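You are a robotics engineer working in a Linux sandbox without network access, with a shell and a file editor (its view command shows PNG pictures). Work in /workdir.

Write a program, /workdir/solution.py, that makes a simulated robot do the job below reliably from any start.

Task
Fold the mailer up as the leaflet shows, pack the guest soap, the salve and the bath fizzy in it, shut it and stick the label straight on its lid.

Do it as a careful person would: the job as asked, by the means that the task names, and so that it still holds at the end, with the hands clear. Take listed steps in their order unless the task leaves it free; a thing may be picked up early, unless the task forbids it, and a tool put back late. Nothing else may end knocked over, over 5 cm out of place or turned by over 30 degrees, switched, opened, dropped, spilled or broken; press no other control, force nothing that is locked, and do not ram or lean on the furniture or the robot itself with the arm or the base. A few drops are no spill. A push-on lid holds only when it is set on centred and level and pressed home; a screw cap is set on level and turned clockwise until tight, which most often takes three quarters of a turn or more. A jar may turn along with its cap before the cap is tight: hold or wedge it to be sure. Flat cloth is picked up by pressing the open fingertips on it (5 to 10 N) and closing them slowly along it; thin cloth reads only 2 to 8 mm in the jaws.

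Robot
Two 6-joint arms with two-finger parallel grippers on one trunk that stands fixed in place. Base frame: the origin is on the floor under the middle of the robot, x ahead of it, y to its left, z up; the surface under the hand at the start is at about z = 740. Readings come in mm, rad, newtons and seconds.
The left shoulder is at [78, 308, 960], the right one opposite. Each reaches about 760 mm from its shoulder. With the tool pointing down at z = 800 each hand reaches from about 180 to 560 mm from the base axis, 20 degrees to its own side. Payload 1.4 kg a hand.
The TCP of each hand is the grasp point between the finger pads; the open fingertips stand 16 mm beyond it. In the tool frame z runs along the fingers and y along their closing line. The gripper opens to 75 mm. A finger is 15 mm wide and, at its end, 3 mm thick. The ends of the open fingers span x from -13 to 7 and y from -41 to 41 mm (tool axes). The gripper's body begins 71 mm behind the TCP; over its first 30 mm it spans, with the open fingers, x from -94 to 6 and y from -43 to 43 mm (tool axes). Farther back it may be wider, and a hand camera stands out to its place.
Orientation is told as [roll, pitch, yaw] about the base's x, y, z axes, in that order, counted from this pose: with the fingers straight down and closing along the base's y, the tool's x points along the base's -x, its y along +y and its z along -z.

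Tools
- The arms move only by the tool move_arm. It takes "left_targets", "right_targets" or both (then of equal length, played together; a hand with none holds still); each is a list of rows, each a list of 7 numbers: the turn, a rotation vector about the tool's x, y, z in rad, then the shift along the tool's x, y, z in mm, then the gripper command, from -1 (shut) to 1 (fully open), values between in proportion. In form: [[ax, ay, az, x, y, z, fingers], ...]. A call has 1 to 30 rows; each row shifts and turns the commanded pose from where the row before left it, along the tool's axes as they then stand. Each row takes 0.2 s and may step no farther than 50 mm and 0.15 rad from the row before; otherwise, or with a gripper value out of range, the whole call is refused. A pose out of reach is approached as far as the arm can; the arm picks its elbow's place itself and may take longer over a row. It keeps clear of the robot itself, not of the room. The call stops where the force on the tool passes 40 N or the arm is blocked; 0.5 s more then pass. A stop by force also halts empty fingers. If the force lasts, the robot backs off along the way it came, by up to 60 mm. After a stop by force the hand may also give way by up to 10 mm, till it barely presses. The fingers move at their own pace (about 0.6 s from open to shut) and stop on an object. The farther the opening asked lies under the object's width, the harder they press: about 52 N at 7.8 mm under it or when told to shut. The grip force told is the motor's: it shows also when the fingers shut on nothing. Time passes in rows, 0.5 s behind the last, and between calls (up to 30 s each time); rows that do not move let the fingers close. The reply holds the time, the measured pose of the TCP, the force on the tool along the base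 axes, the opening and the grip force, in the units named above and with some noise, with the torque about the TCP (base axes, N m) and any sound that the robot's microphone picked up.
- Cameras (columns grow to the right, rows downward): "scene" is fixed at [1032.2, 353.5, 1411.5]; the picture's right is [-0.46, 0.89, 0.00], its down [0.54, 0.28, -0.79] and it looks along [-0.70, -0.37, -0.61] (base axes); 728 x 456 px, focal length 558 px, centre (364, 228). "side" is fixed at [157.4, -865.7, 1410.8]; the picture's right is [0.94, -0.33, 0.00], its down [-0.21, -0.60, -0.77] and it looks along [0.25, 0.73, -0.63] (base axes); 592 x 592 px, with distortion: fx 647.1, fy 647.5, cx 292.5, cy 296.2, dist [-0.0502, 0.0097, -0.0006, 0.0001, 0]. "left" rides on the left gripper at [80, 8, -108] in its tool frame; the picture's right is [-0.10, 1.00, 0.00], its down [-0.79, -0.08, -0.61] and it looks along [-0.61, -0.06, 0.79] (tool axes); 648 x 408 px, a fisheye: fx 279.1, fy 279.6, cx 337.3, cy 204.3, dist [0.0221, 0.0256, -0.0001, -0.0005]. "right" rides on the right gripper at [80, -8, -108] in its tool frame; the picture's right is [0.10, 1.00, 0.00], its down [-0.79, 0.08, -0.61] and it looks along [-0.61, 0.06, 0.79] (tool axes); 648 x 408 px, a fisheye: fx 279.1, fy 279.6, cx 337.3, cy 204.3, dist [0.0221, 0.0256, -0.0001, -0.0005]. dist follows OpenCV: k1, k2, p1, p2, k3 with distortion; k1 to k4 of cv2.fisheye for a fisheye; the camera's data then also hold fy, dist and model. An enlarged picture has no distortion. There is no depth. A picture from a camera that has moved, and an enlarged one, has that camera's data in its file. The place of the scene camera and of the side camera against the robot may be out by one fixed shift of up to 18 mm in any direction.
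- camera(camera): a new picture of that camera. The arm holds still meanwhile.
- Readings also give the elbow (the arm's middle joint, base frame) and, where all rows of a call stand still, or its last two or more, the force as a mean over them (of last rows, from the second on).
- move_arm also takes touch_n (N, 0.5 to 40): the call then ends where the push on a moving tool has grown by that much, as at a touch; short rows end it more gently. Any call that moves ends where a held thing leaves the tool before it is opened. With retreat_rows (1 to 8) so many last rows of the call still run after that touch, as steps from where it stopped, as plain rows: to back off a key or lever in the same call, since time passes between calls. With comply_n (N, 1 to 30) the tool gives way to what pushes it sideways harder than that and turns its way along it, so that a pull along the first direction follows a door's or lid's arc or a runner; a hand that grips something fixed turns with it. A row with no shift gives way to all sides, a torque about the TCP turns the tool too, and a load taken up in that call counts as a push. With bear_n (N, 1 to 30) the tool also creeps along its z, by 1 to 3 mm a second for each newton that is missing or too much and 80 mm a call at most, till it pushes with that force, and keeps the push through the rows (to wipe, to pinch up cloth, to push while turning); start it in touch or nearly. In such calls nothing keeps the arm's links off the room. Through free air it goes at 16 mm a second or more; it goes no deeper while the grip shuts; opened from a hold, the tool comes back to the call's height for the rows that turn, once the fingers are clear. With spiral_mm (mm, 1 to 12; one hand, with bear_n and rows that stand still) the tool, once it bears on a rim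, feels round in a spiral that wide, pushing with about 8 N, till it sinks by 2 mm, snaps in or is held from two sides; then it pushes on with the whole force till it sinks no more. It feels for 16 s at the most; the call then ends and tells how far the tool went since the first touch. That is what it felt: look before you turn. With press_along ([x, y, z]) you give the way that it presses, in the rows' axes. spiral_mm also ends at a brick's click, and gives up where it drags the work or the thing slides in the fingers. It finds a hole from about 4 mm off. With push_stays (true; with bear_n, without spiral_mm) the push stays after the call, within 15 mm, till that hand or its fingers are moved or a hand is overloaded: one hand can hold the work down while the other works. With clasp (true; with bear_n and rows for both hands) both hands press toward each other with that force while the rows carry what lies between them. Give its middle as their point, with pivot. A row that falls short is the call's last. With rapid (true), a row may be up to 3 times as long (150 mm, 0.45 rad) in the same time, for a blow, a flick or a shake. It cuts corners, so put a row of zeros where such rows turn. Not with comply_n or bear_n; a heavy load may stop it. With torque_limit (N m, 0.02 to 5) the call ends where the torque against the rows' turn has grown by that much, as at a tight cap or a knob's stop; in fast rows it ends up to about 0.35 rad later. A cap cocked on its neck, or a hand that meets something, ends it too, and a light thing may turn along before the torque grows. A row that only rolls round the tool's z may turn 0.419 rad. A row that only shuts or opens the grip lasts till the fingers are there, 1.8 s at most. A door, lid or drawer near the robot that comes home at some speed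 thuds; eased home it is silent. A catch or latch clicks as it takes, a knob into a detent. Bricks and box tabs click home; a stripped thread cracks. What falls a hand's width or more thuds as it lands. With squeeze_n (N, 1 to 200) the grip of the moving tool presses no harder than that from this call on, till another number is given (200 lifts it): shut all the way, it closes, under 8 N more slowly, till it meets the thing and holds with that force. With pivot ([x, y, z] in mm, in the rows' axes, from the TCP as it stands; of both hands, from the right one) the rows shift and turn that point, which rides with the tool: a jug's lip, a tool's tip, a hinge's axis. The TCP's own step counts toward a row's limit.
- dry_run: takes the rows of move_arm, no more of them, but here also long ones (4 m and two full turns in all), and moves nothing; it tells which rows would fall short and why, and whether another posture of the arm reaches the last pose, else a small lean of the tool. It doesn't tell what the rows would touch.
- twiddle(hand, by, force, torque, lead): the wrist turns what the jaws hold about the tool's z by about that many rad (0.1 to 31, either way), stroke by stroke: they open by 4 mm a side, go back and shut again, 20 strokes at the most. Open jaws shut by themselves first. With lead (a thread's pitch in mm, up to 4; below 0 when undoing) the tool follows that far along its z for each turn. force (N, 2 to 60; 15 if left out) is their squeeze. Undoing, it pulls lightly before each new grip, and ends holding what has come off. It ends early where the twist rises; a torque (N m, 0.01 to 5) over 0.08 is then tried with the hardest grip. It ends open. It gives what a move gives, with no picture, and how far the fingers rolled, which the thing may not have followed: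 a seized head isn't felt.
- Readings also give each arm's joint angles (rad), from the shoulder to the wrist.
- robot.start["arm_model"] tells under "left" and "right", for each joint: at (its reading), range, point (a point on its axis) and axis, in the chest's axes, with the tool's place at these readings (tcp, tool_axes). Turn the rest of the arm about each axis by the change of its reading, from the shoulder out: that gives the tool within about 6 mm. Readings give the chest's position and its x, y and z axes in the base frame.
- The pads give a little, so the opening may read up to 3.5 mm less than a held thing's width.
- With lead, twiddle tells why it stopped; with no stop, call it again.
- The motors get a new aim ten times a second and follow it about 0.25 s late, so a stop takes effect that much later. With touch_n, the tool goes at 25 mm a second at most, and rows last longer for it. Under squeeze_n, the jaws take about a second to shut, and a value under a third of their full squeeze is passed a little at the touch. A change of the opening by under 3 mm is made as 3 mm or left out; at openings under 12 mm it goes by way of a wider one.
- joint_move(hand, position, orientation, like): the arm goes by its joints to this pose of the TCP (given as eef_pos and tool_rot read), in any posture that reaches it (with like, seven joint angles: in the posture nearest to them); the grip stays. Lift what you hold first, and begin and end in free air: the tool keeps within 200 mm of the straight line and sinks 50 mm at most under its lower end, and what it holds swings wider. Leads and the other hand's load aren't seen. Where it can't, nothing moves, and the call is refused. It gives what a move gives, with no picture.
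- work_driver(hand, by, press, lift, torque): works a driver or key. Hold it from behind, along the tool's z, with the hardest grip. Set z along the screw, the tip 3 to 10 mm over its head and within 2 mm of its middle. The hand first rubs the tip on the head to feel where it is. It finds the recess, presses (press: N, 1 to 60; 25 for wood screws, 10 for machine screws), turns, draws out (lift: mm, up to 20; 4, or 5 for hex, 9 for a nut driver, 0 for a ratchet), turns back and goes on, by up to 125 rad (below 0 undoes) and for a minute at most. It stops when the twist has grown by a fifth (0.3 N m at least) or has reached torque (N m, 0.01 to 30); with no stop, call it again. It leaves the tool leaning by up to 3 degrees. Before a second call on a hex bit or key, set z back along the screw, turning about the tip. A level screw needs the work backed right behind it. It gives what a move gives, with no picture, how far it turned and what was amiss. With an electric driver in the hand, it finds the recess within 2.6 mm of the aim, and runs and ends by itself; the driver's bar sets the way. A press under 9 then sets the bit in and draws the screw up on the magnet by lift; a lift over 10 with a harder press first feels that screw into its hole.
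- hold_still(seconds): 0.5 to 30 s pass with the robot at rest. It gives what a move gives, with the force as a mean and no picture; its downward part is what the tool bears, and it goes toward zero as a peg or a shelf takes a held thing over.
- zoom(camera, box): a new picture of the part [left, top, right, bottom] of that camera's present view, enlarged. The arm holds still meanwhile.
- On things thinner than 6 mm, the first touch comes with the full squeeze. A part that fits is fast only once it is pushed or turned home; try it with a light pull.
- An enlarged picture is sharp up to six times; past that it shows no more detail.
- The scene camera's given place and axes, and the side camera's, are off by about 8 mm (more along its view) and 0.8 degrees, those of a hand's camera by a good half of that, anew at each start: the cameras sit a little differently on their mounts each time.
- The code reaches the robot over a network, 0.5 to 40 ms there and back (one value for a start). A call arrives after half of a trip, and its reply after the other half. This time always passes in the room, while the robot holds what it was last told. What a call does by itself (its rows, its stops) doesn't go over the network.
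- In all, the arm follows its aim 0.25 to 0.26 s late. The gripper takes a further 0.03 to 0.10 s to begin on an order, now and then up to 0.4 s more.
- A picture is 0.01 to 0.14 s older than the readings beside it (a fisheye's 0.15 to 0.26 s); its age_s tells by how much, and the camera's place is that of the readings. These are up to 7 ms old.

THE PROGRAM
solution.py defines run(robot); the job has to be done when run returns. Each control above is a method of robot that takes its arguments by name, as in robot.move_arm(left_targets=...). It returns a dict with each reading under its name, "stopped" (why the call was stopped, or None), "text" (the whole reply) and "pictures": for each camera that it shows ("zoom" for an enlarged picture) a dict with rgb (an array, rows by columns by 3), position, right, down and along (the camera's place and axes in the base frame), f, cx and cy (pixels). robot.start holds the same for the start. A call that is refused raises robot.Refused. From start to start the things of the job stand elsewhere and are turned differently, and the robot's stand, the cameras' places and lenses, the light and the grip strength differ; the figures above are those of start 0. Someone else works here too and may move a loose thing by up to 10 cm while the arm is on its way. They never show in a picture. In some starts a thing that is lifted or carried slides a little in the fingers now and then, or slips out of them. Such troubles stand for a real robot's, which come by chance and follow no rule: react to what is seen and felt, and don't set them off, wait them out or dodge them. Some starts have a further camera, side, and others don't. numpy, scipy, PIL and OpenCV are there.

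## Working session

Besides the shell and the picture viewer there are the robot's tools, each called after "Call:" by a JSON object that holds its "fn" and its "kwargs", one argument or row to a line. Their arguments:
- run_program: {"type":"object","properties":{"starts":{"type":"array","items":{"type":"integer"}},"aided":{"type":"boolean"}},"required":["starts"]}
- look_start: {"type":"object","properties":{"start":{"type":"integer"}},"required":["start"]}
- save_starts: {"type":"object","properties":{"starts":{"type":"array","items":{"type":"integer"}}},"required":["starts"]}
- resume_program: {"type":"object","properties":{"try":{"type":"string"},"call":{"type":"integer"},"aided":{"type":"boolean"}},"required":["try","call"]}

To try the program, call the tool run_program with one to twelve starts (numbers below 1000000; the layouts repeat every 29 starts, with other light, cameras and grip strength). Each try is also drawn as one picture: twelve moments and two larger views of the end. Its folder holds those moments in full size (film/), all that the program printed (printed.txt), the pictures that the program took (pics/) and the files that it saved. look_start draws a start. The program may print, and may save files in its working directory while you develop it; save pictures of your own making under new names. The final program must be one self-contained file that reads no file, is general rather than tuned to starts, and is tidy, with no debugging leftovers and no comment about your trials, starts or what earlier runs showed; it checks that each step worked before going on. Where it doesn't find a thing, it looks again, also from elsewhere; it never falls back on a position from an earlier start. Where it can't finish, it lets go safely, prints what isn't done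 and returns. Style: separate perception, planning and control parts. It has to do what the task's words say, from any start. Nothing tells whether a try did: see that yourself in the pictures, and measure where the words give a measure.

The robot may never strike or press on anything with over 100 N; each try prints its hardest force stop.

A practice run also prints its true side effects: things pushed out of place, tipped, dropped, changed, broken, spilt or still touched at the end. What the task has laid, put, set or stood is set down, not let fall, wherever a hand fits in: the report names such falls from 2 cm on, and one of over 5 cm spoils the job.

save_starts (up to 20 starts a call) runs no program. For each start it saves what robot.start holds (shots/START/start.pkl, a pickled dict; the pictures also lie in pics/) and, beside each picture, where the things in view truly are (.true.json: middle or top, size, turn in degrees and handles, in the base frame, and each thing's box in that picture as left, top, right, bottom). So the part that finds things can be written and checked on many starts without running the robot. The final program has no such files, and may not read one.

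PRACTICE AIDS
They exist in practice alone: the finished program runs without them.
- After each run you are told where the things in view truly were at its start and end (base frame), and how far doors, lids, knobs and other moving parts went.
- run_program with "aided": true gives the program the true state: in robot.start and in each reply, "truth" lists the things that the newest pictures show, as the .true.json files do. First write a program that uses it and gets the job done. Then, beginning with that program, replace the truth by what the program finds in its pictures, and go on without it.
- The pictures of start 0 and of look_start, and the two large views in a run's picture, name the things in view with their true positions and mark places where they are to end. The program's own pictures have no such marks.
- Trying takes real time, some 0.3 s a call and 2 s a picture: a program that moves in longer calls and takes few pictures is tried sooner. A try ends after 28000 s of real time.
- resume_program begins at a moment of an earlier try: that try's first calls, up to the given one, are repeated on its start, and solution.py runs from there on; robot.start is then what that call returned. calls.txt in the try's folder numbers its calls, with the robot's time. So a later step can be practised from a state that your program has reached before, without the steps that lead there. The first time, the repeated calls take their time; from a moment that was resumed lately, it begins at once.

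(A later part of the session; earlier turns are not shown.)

View /workdir/tmp/m.png

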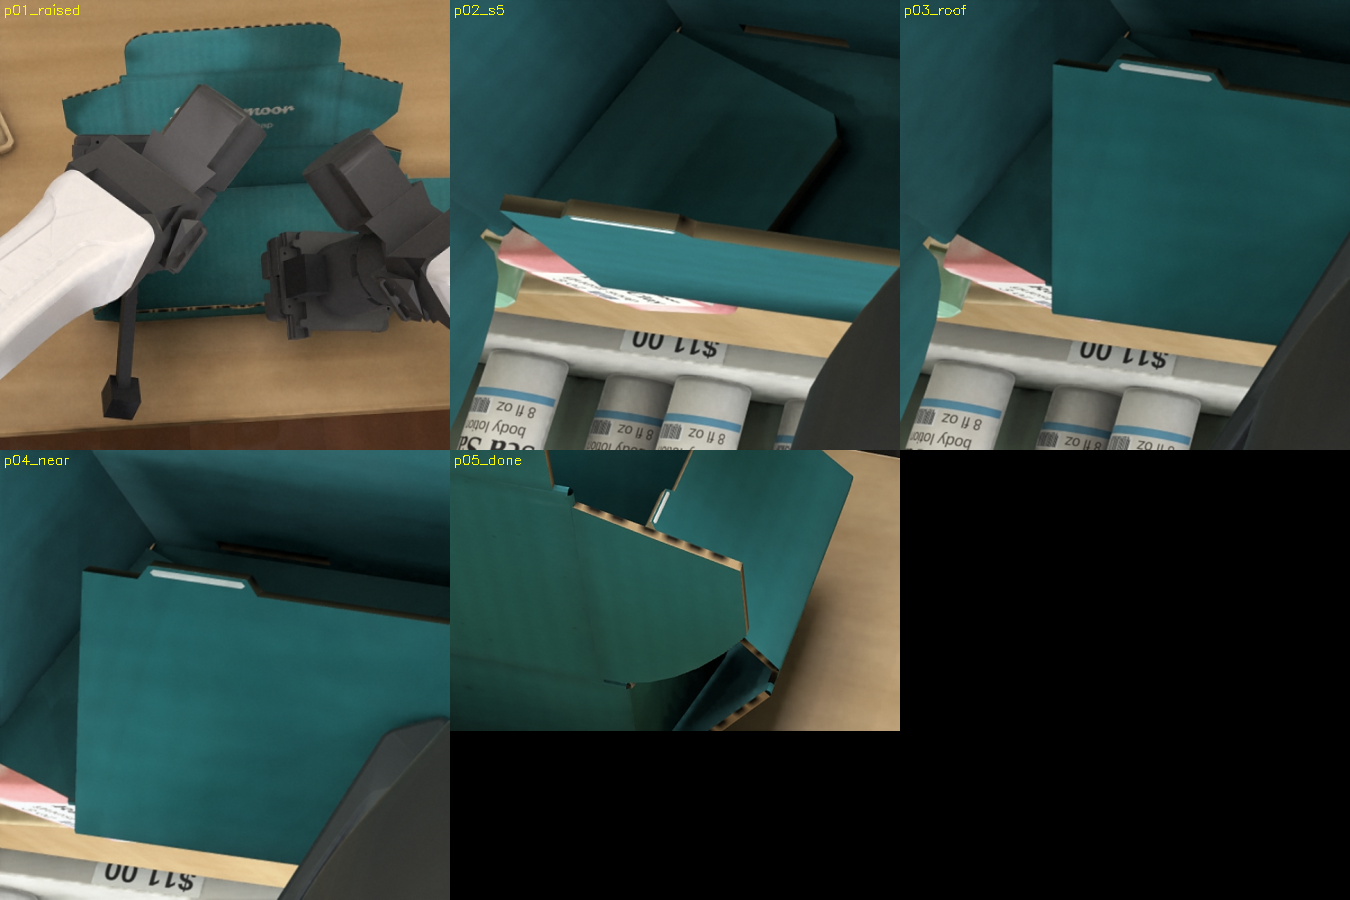

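```bash
cd /workdir
cat > exp/e33.py <<'E'
Job.observe=true_observe
def run(robot):
    job=self=begin(robot); rig=job.rig; job.observe()
    def push(angle, radius=47.0, newtons=0.0):
        frame = panel_frames({"front": angle})["front"]
        return Waypoint(apply(frame, (36, -56.5 - radius, 0)), 0, (30, -np.interp(angle, (60, 100), (18, 0))),
                        16, newtons * frame[:3, 2], FORWARD).but((0, 0, 3 * (angle > 90)))
    start=30
    st=[push(start - 15, 72).but((0, 0, 50)), push(start - 22, 62), *(push(angle, 46, max(angle - 30, 0) / 14) for angle in np.linspace(start - 15, 170, 10))]
    with self.pinned("left", [(x, 22) for x in (20, 35, 50)], st, {"front": 160}, against=(0, -0.4)):
        self.do("right", st[:8]); self.mark('a')
        for w in st[8:]: self.go('right',[w]); self.mark('a')
        self.rig.wait(SETTING_TIME)
        self.mark("front", "front")
        self.go("right", [push(140,44,4),push(110, 44, 1), push(80, 44), push(62, 47), push(62, 47).but((0, 0, 45))], 80); self.mark('rest')
    checkpoint(job,'front')
E
python3 build.py exp/e33.py runs/051_start3/ck_free.pkl
```

```text
resume at call 126
```

Call:
{"fn": "resume_program", "kwargs": {
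  "try": "051_start3",
  "call": 126,
  "aided": true
}}

```text
start 3: the program ran to its end; ended at 227 s after 13 calls; force stops 1, the hardest at 41 N; side effects: none; picture: runs/053_start3/film.png
truly, at the start (base frame, mm): mailer middle [417.0, -44.0, 741.0], turned -102.0 degrees; guest soap middle [525.0, 282.0, 757.0], turned 115.0 degrees; mailer inside top [420.0, -45.0, 743.0], turned -102.0 degrees; salve middle [602.0, 278.0, 756.0], turned 107.0 degrees; bath fizzy middle [620.0, 357.0, 756.0], turned -68.0 degrees; label middle [502.0, -438.0, 815.0], turned -72.0 degrees; body wash bottle middle [249.0, 667.0, 1155.0], turned 3.0 degrees; body wash bottle middle [368.0, 668.0, 1155.0], turned -3.0 degrees; body lotion bottle middle [249.0, 666.0, 842.0], turned 0.0 degrees; body wash bottle middle [309.0, 713.0, 1155.0], turned -1.0 degrees; body lotion bottle middle [132.0, 661.0, 842.0], turned 1.0 degrees; body lotion bottle middle [367.0, 664.0, 842.0], turned 1.0 degrees; body lotion bottle middle [310.0, 706.0, 842.0], turned 7.0 degrees; body wash bottle middle [426.0, 713.0, 1155.0], turned 7.0 degrees; body wash bottle middle [485.0, 672.0, 1155.0], turned 0.0 degrees; body lotion bottle middle [74.0, 706.0, 842.0], turned 5.0 degrees
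truly, at the end (base frame, mm): mailer middle [418.0, 8.0, 741.0], turned -78.0 degrees; guest soap middle [525.0, 282.0, 757.0], turned 115.0 degrees; mailer inside top [422.0, 8.0, 743.0], turned -78.0 degrees; salve middle [602.0, 278.0, 756.0], turned 107.0 degrees; bath fizzy middle [620.0, 357.0, 756.0], turned -68.0 degrees; label middle [502.0, -438.0, 815.0], turned -72.0 degrees; mailer left lid wing middle [486.0, 133.0, 850.0], turned to 0.1 degrees (shut 90.0, open 0.0); mailer lid middle [508.0, 27.0, 849.0], turned to 0.6 degrees (shut 90.0, open 0.0); mailer front wall middle [337.0, -10.0, 751.0], turned to 20.3 degrees (shut 90.0, open 0.0); mailer back wall middle [483.0, 21.0, 769.0], turned to 71.4 degrees (shut 90.0, open 0.0); mailer left back ear middle [458.0, 138.0, 768.0], turned to -1.3 degrees (shut 90.0, open 0.0); mailer tuck flap middle [533.0, 32.0, 925.0], turned to 0.2 degrees (shut 90.0, open 0.0); mailer left outer wall middle [392.0, 132.0, 742.0], turned to 0.2 degrees (shut 90.0, open 0.0); mailer right front ear middle [363.0, -127.0, 751.0], turned to 0.0 degrees (shut 90.0, open 0.0); mailer left wall top middle [385.0, 164.0, 742.0], turned to -0.0 degrees (shut 90.0, open 0.0); mailer left front ear middle [313.0, 108.0, 751.0], turned to -0.0 degrees (shut 90.0, open 0.0)
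truly, parts that move: mailer right lid wing turns from 90 (shut) to 0 (open) degrees: 5.2 at the start, 5.2 to 5.2 on the way, 5.2 at the end; mailer right back ear turns from 90 (shut) to 0 (open) degrees: -0.1 at the start, -0.1 to -0.1 on the way, -0.1 at the end; mailer right inner wall turns from 90 (shut) to 0 (open) degrees: -0 at the start, -0 to -0 on the way, -0 at the end; mailer right wall top turns from 90 (shut) to 0 (open) degrees: -0 at the start, -0 to -0 on the way, -0 at the end; mailer right outer wall turns from 90 (shut) to 0 (open) degrees: 0 at the start, 0 to 0 on the way, 0 at the end; mailer lid turns from 90 (shut) to 0 (open) degrees: 0.9 at the start, 0.6 to 0.9 on the way, 0.6 at the end; mailer tuck flap turns from 90 (shut) to 0 (open) degrees: 0.2 at the start, 0.2 to 0.2 on the way, 0.2 at the end; mailer right front ear turns from 90 (shut) to 0 (open) degrees: 0 at the start, 0 to 0 on the way, 0 at the end
```

```bash
cd /workdir && ./last.sh 3 450 | sed 's/ r[ot]=[0-9]//g'
cat > exp/e34.py <<'E'
Job.observe=true_observe
def run(robot):
    job=self=begin(robot); rig=job.rig; job.observe()
    w=Waypoint((95,6,7),-90,(8,-18),0)
    job.do('left',[w.but((8,0,70),opening=50),w.but((8,0,0),opening=50)]); job.mark('around'); close(job,'a','right',(-95,0,30),55)
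    job.go('left',[w.but(opening=15),w,w,w]); job.mark('shut'); close(job,'b','right',(-95,0,30),55); close(job,'b','scene',(-95,0,30),55)
    checkpoint(job,'both')
    job.leave_front_wall('right'); job.mark('let go'); rig.wait(10); job.mark('later')
    for n in (20,12,8,5,3):
        job.go('left',[w]*8,squeeze_n=n); job.mark(f'squeeze {n}')
E
python3 build.py exp/e34.py runs/052_start3/ck_ears.pkl
```

```text
runs/053_start3 11:40
observe [389.  18. 741. -92.   0.] {}
pin left (50, 22) 15 [40, -8] 12
a t211 #131 L[-48.8  24.1   4.6] F[-2. -0. 18.] g0.0 R[ 46.4 -45.2  46.6] F[  5. -10.   0.] g16.2 | front=61 lbe=-1 back=72 lid=1 | box [413.   8. 741. -80.   0.]
a t212 #132 L[-48.9  24.2   4.6] F[-2.  0. 18.] g0.0 R[ 46.7 -44.5  43.8] F[  4. -11.   8.] g16.5 | front=60 lbe=-1 back=72 lid=1 | box [413.   8. 741. -80.   0.]
a t213 #133 L[-49.6  24.8   4.5] F[-2. -0. 18.] g0.0 R[ 48.4 -49.1  36.9] F[  5. -13.  16.] g17.4 | front=51 lbe=-1 back=72 lid=1 | box [415.   8. 741. -79.   0.]
a t214 #134 L[-49.6  25.    4.4] F[-2.  0. 17.] g0.0 R[ 49.4 -52.7  31. ] F[  6. -11.  33.] g19.3 | front=45 lbe=-1 back=72 lid=1 | box [415.   8. 741. -79.   0.]
   [135] stopped in row 2 (right hand): the force on the tool passed its limit at 41 N (the readings are from after the stop); the commanded pose is now the measured one
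a t215 #135 L[-46.1  30.5   9.1] F[-0. -0.  4.] g0.0 R[ 52.2 -63.2  25.1] F[-1.  3. -2.] g15.7 | front=20 lbe=-1 back=71 lid=1 | box [418.   7. 741. -78.   0.]
front t221 #136 L[-46.6  29.6   8.6] F[-2. -0.  3.] g0.0 R[ 51.9 -62.3  25.3] F[-2.  3. -2.] g15.7 | front=20 lbe=-1 back=71 lid=1 | box [418.   7. 741. -78.   0.]
rest t224 #137 L[-46.7  29.6   8.5] F[-2. -1.  4.] g0.0 R[ 34.5 -68.   88.3] F[-1.  1. -3.] g15.7 | lbe=-1 back=71 front=20 lid=1 | box [418.   8. 741. -78.   0.]
CHECKPOINT front call 139
resume at call 146
```

Call:
{"fn": "resume_program", "kwargs": {
  "try": "052_start3",
  "call": 146,
  "aided": true
}}

```text
start 3: the program ran to its end; ended at 270 s after 15 calls; force stops 0; side effects: wj mailer left front ear is still touched; wj mailer left back ear is still touched; picture: runs/054_start3/film.png
truly, at the start (base frame, mm): mailer middle [417.0, -44.0, 741.0], turned -102.0 degrees; guest soap middle [525.0, 282.0, 757.0], turned 115.0 degrees; mailer inside top [420.0, -45.0, 743.0], turned -102.0 degrees; salve middle [602.0, 278.0, 756.0], turned 107.0 degrees; bath fizzy middle [620.0, 357.0, 756.0], turned -68.0 degrees; label middle [502.0, -438.0, 815.0], turned -72.0 degrees; body wash bottle middle [249.0, 667.0, 1155.0], turned 3.0 degrees; body wash bottle middle [368.0, 668.0, 1155.0], turned -3.0 degrees; body lotion bottle middle [249.0, 666.0, 842.0], turned 0.0 degrees; body wash bottle middle [309.0, 713.0, 1155.0], turned -1.0 degrees; body lotion bottle middle [132.0, 661.0, 842.0], turned 1.0 degrees; body lotion bottle middle [367.0, 664.0, 842.0], turned 1.0 degrees; body lotion bottle middle [310.0, 706.0, 842.0], turned 7.0 degrees; body wash bottle middle [426.0, 713.0, 1155.0], turned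 7.0 degrees; body wash bottle middle [485.0, 672.0, 1155.0], turned 0.0 degrees; body lotion bottle middle [74.0, 706.0, 842.0], turned 5.0 degrees
truly, at the end (base frame, mm): mailer middle [395.0, -6.0, 749.0], turned -89.0 degrees; guest soap middle [525.0, 282.0, 757.0], turned 115.0 degrees; mailer inside top [399.0, -6.0, 750.0], turned -89.0 degrees; salve middle [602.0, 278.0, 756.0], turned 107.0 degrees; bath fizzy middle [620.0, 357.0, 756.0], turned -68.0 degrees; label middle [502.0, -438.0, 815.0], turned -72.0 degrees; mailer left outer wall middle [392.0, 121.0, 741.0], turned to 4.3 degrees (shut 90.0, open 0.0); mailer left front ear middle [357.0, 91.0, 772.0], turned to 86.1 degrees (shut 90.0, open 0.0); mailer right front ear middle [338.0, -125.0, 785.0], turned to 0.0 degrees (shut 90.0, open 0.0); mailer left back ear middle [439.0, 94.0, 777.0], turned to 86.3 degrees (shut 90.0, open 0.0); mailer left wall top middle [391.0, 153.0, 742.0], turned to 0.1 degrees (shut 90.0, open 0.0); mailer left inner wall middle [390.0, 185.0, 742.0], turned to -0.0 degrees (shut 90.0, open 0.0); mailer right outer wall middle [398.0, -134.0, 758.0], turned to -0.5 degrees (shut 90.0, open 0.0); mailer front wall middle [335.0, -6.0, 777.0], turned to 82.9 degrees (shut 90.0, open 0.0); mailer right wall top middle [399.0, -166.0, 760.0], turned to -0.1 degrees (shut 90.0, open 0.0); mailer back wall middle [464.0, -3.0, 775.0], turned to 64.1 degrees (shut 90.0, open 0.0)
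truly, parts that move: mailer right lid wing turns from 90 (shut) to 0 (open) degrees: 5.2 at the start, 5.2 to 5.2 on the way, 5.2 at the end; mailer right back ear turns from 90 (shut) to 0 (open) degrees: -0.1 at the start, -0.1 to -0.1 on the way, -0.1 at the end; mailer right inner wall turns from 90 (shut) to 0 (open) degrees: -0 at the start, -0 to -0 on the way, -0 at the end; mailer right wall top turns from 90 (shut) to 0 (open) degrees: -0 at the start, -0.1 to -0 on the way, -0.1 at the end; mailer right outer wall turns from 90 (shut) to 0 (open) degrees: 0 at the start, -0.5 to 0.1 on the way, -0.5 at the end; mailer lid turns from 90 (shut) to 0 (open) degrees: 0.9 at the start, 0.2 to 0.9 on the way, 0.2 at the end; mailer tuck flap turns from 90 (shut) to 0 (open) degrees: 0.2 at the start, 0.2 to 0.2 on the way, 0.2 at the end; mailer right front ear turns from 90 (shut) to 0 (open) degrees: 0 at the start, 0 to 0 on the way, 0 at the end
```

```bash
cd /workdir && ./last.sh 3 450 | sed 's/ r[ot]=[0-9]//g'
```

```text
runs/054_start3 11:43
observe [393.  -6. 741. -89.   0.] {}
around t244 #149 L[-102.2    6.5    8.9] F[-1. -0.  6.] g50.1 R[ 55.7 -59.5  43.8] F[-2.  1.  3.] g2.5 | lfe=85 lbe=72 front=85 back=68 | box [393.  -6. 741. -89.   0.]
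shut t246 #151 L[-101.8   10.5    6.9] F[ 2. -5.  3.] g3.4 R[ 55.5 -59.6  44. ] F[-3.  1.  5.] g2.5 | lfe=80 lbe=79 front=85 back=66 | box [393.  -5. 742. -89.   0.]
CHECKPOINT both call 154
let go t248 #155 L[-98.1  10.2   7.9] F[-1. -1.  6.] g1.7 R[ 84.3 -71.9  72. ] F[-2.  2. -2.] g44.2 | lo=5 lfe=85 lbe=85 front=83 back=64 | box [395.  -6. 750. -89.   5.]
later t259 #156 L[-97.4  10.    7.8] F[-1. -2.  6.] g1.7 R[ 84.3 -71.9  72. ] F[-1.  1. -2.] g44.2 | lo=5 lfe=85 lbe=85 front=83 back=64 | box [395.  -6. 750. -89.   5.]
squeeze 20 t261 #157 L[-97.4   9.9   7.7] F[1. 3. 6.] g2.0 R[ 84.3 -71.9  72. ] F[-2.  1. -2.] g44.2 | lo=5 lfe=85 lbe=85 front=83 back=64 | box [395.  -6. 750. -89.   5.]
squeeze 12 t263 #158 L[-96.6   9.8   8.2] F[-2. -3.  5.] g2.2 R[ 84.3 -71.9  72. ] F[-0.  1. -2.] g44.2 | lo=5 lfe=85 lbe=85 front=83 back=64 | box [395.  -6. 749. -89.   5.]
squeeze 8 t265 #159 L[-96.1  10.    8. ] F[-2. -4.  6.] g2.5 R[ 84.3 -71.9  72. ] F[-1.  0. -2.] g44.2 | lo=4 lfe=86 lbe=86 front=83 back=64 | box [395.  -6. 749. -89.   4.]
squeeze 5 t268 #160 L[-96.  10.   8.] F[-2. -3.  5.] g2.5 R[ 84.3 -71.9  72. ] F[-1.  1. -2.] g44.2 | lo=4 lfe=86 lbe=86 front=83 back=64 | box [395.  -6. 749. -89.   4.]
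squeeze 3 t270 #161 L[-96.  10.   8.] F[-3. -4.  4.] g2.5 R[ 84.3 -71.9  72. ] F[-2.  2. -2.] g44.2 | lo=4 lfe=86 lbe=86 front=83 back=64 | box [395.  -6. 749. -89.   4.]
```

```bash
cd /workdir
cat > exp/e35.py <<'E'
Job.observe=true_observe
def settle(job,goals,rounds=2):
    rig=job.rig
    for _ in range(rounds):
        rig.move({h:[(pose(g[:3,3]-rig.tip(h)[:3,3])@rig.aim(h),rig.opening[h])] for h,g in goals.items()},60)
        say('  err',*[(g[:3,3]-rig.tip(h)[:3,3]) for h,g in goals.items()])
def run(robot):
    job=self=begin(robot); rig=job.rig
    PEEK.update(['b30','b38','rest'])
    self.observe("back")
    start, end = plan_overswing(self.room, "right", self.box)
    self.go("right", [self.last["right"].but(opening=14), holding_flap(*start, 14)] + 2 * [holding_flap(*start)])
    braced = [self.last["left"].but(force=4 * DOWN - newtons * FORWARD) for newtons in (0, 1, 2, 3, 4)]
    self.go_both({"right": swing_lid(start, end, effort=1 / 24), "left": braced}); job.mark('swing')
    B=job.box; job.observe(); checkpoint(job,'swing')
    L,R=rig.tip('left'),rig.tip('right'); aims=[{h:rig.aim(h) for h in HANDS}]; prev=L
    for t in (15,24,30):
        G=pose(job.box[:3,:3]@(113*np.array([0,1-cosd(t),sind(t)])))@L
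        rig.move({'left':[(G@inverse(prev)@rig.aim('left'),0)]},50); prev=G
        settle(job,{'left':G,'right':R},1); FRESH[0]=True; job.mark(f'b{t}'); aims.append({h:rig.aim(h) for h in HANDS})
    rig.wait(5); job.mark('held'); checkpoint(job,'book')
    rig.move({h:[(a[h],0) for a in aims[::-1]] for h in HANDS},60); job.box=B
    slack=(96,0,end[2]); self.go_both({"right": swing_lid(end, slack, effort=0), "left": braced[::-1]}); job.go('right',leave_flap(slack)); FRESH[0]=True; job.mark('rest'); checkpoint(job,'rest')
E
python3 build.py exp/e35.py runs/049_start3/ck_caught.pkl
```

```text
resume at call 111
```

Call:
{"fn": "resume_program", "kwargs": {
  "try": "049_start3",
  "call": 111,
  "aided": true
}}

```text
start 3: the program ran to its end; ended at 187 s after 23 calls; force stops 0; side effects: wj mailer front is still touched; picture: runs/055_start3/film.png
truly, at the start (base frame, mm): mailer middle [417.0, -44.0, 741.0], turned -102.0 degrees; guest soap middle [525.0, 282.0, 757.0], turned 115.0 degrees; mailer inside top [420.0, -45.0, 743.0], turned -102.0 degrees; salve middle [602.0, 278.0, 756.0], turned 107.0 degrees; bath fizzy middle [620.0, 357.0, 756.0], turned -68.0 degrees; label middle [502.0, -438.0, 815.0], turned -72.0 degrees; body wash bottle middle [249.0, 667.0, 1155.0], turned 3.0 degrees; body wash bottle middle [368.0, 668.0, 1155.0], turned -3.0 degrees; body lotion bottle middle [249.0, 666.0, 842.0], turned 0.0 degrees; body wash bottle middle [309.0, 713.0, 1155.0], turned -1.0 degrees; body lotion bottle middle [132.0, 661.0, 842.0], turned 1.0 degrees; body lotion bottle middle [367.0, 664.0, 842.0], turned 1.0 degrees; body lotion bottle middle [310.0, 706.0, 842.0], turned 7.0 degrees; body wash bottle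 middle [426.0, 713.0, 1155.0], turned 7.0 degrees; body wash bottle middle [485.0, 672.0, 1155.0], turned 0.0 degrees; body lotion bottle middle [74.0, 706.0, 842.0], turned 5.0 degrees
truly, at the end (base frame, mm): mailer middle [384.0, -5.0, 748.0], turned -91.0 degrees; guest soap middle [525.0, 282.0, 757.0], turned 115.0 degrees; mailer inside top [389.0, -5.0, 749.0], turned -91.0 degrees; salve middle [602.0, 278.0, 756.0], turned 107.0 degrees; bath fizzy middle [620.0, 357.0, 756.0], turned -68.0 degrees; label middle [502.0, -438.0, 815.0], turned -72.0 degrees; mailer left front ear middle [316.0, 116.0, 769.0], turned to 0.4 degrees (shut 90.0, open 0.0); mailer front wall middle [314.0, -3.0, 775.0], turned to 57.8 degrees (shut 90.0, open 0.0); mailer right lid wing middle [459.0, -110.0, 862.0], turned to 5.1 degrees (shut 90.0, open 0.0); mailer left outer wall middle [386.0, 122.0, 744.0], turned to 2.4 degrees (shut 90.0, open 0.0); mailer right back ear middle [446.0, -125.0, 778.0], turned to -1.3 degrees (shut 90.0, open 0.0); mailer right inner wall middle [382.0, -197.0, 757.0], turned to -0.0 degrees (shut 90.0, open 0.0); mailer left wall top middle [386.0, 155.0, 744.0], turned to -0.0 degrees (shut 90.0, open 0.0); mailer right wall top middle [383.0, -165.0, 755.0], turned to -0.0 degrees (shut 90.0, open 0.0); mailer right outer wall middle [383.0, -133.0, 754.0], turned to 0.9 degrees (shut 90.0, open 0.0); mailer left back ear middle [448.0, 115.0, 768.0], turned to -1.3 degrees (shut 90.0, open 0.0)
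truly, parts that move: mailer right lid wing turns from 90 (shut) to 0 (open) degrees: 24.9 at the start, -5.6 to 26.6 on the way, 5.1 at the end; mailer left front ear turns from 90 (shut) to 0 (open) degrees: 0.4 at the start, 0.3 to 0.4 on the way, 0.4 at the end; mailer front wall turns from 90 (shut) to 0 (open) degrees: 44.8 at the start, 41.4 to 60.3 on the way, 57.8 at the end; mailer right back ear turns from 90 (shut) to 0 (open) degrees: 0.1 at the start, -8.2 to 0.1 on the way, -1.3 at the end; mailer left outer wall turns from 90 (shut) to 0 (open) degrees: 0.7 at the start, 0.7 to 2.4 on the way, 2.4 at the end; mailer lid turns from 90 (shut) to 0 (open) degrees: 4.4 at the start, 0.3 to 12.9 on the way, 3.2 at the end; mailer left wall top turns from 90 (shut) to 0 (open) degrees: -0 at the start, -0 to -0 on the way, -0 at the end; mailer right outer wall turns from 90 (shut) to 0 (open) degrees: 0.2 at the start, -0.1 to 4.4 on the way, 0.9 at the end
```

```bash
cd /workdir && ./last.sh 3 450 | sed 's/ r[ot]=[0-9]//g'
```

```text
runs/055_start3 11:47
observe [390. -11. 747. -90.   5.] {'back': 48.2}
swing t166 #114 L[-71.7 -82.7  34.5] F[-5. -1.  1.] g2.5 R[108.6 -20.9  91.5] F[6. 2. 2.] g2.2 | rf=-2 front=60 lid=3 | box [381.   3. 745. -90.   2.]
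observe [381.   3. 745. -90.   2.] {}
CHECKPOINT swing call 116
  err [ 1.2 -2.4  0.8] [ 0.4 -0.3  0.2]
b15 t169 #119 L[-60.1 -71.   62.9] F[-7. -2. -5.] g2.5 R[122.3 -12.6  91. ] F[2. 1. 4.] g2.2 | rf=-4 front=47 rbe=-3 lid=8 | box [379.   5. 757. -91.  15.]
  err [ 2.1 -3.   0.4] [-0.9  0.5 -1.6]
b24 t171 #122 L[-60.7 -65.9  80. ] F[-12.  -5.  -2.] g2.5 R[123.1 -11.2  92.8] F[2. 1. 5.] g2.2 | rf=-4 front=42 rbe=-6 lid=12 | box [379.   6. 766. -92.  22.]
  err [ 2.7 -4.7 -0.6] [-1.1 -0.9 -1.5]
b30 t173 #125 L[-62.5 -61.2  91.6] F[-14.  -8.  -5.] g2.5 R[121.7 -11.   92.7] F[3. 2. 3.] g2.2 | rf=-6 front=41 rbe=-8 lid=13 | box [381.  10. 772. -93.  25.]
held t178 #127 L[-62.4 -61.1  91.6] F[-10.  -6.  -5.] g2.5 R[121.8 -11.   92.6] F[4. 3. 6.] g2.2 | rf=-6 front=41 rbe=-8 lid=13 | box [381.  10. 772. -93.  25.]
CHECKPOINT book call 128
rest t186 #132 L[-64.9 -80.2  36.4] F[-3. -2.  2.] g2.5 R[150.8  42.3 134.1] F[-3. -7.  1.] g50.1 | front=58 rf=5 lo=2 rbe=-1 lbe=-1 | box [384.  -5. 748. -91.   3.]
CHECKPOINT rest call 134
```

```bash
cd /workdir && ls && ls src exp | head -80 && wc -l src/*.py
```

```text
build.py
des.py
exp
last.sh
lib.py
mont.py
pics
rect.py
runs
shots
sim.py
solution.py
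src
start0
summ.py
tmp
exp:
a2.py
a3.py
a4.py
a5.py
a6.py
dev.py
e1.py
e10.py
e11.py
e12.py
e13.py
e14.py
e15.py
e16.py
e17.py
e18.py
e19.py
e2.py
e20.py
e21.py
e22.py
e23.py
e24.py
e25.py
e26.py
e27.py
e28.py
e29.py
e3.py
e30.py
e31.py
e32.py
e33.py
e34.py
e35.py
e4.py
e5.py
e6.py
e7.py
e8.py
e9.py
flat.py
frc.py
lib0.py
top.py

src:
00_head.py
10_mailer.py
20_arm.py
30_view.py
40_plan.py
42_room.py
45_folds.py
50_control.py
60_job.py
  102 src/00_head.py
   69 src/10_mailer.py
  144 src/20_arm.py
  173 src/30_view.py
   51 src/40_plan.py
   89 src/42_room.py
  242 src/45_folds.py
  138 src/50_control.py
  210 src/60_job.py
 1218 total
```

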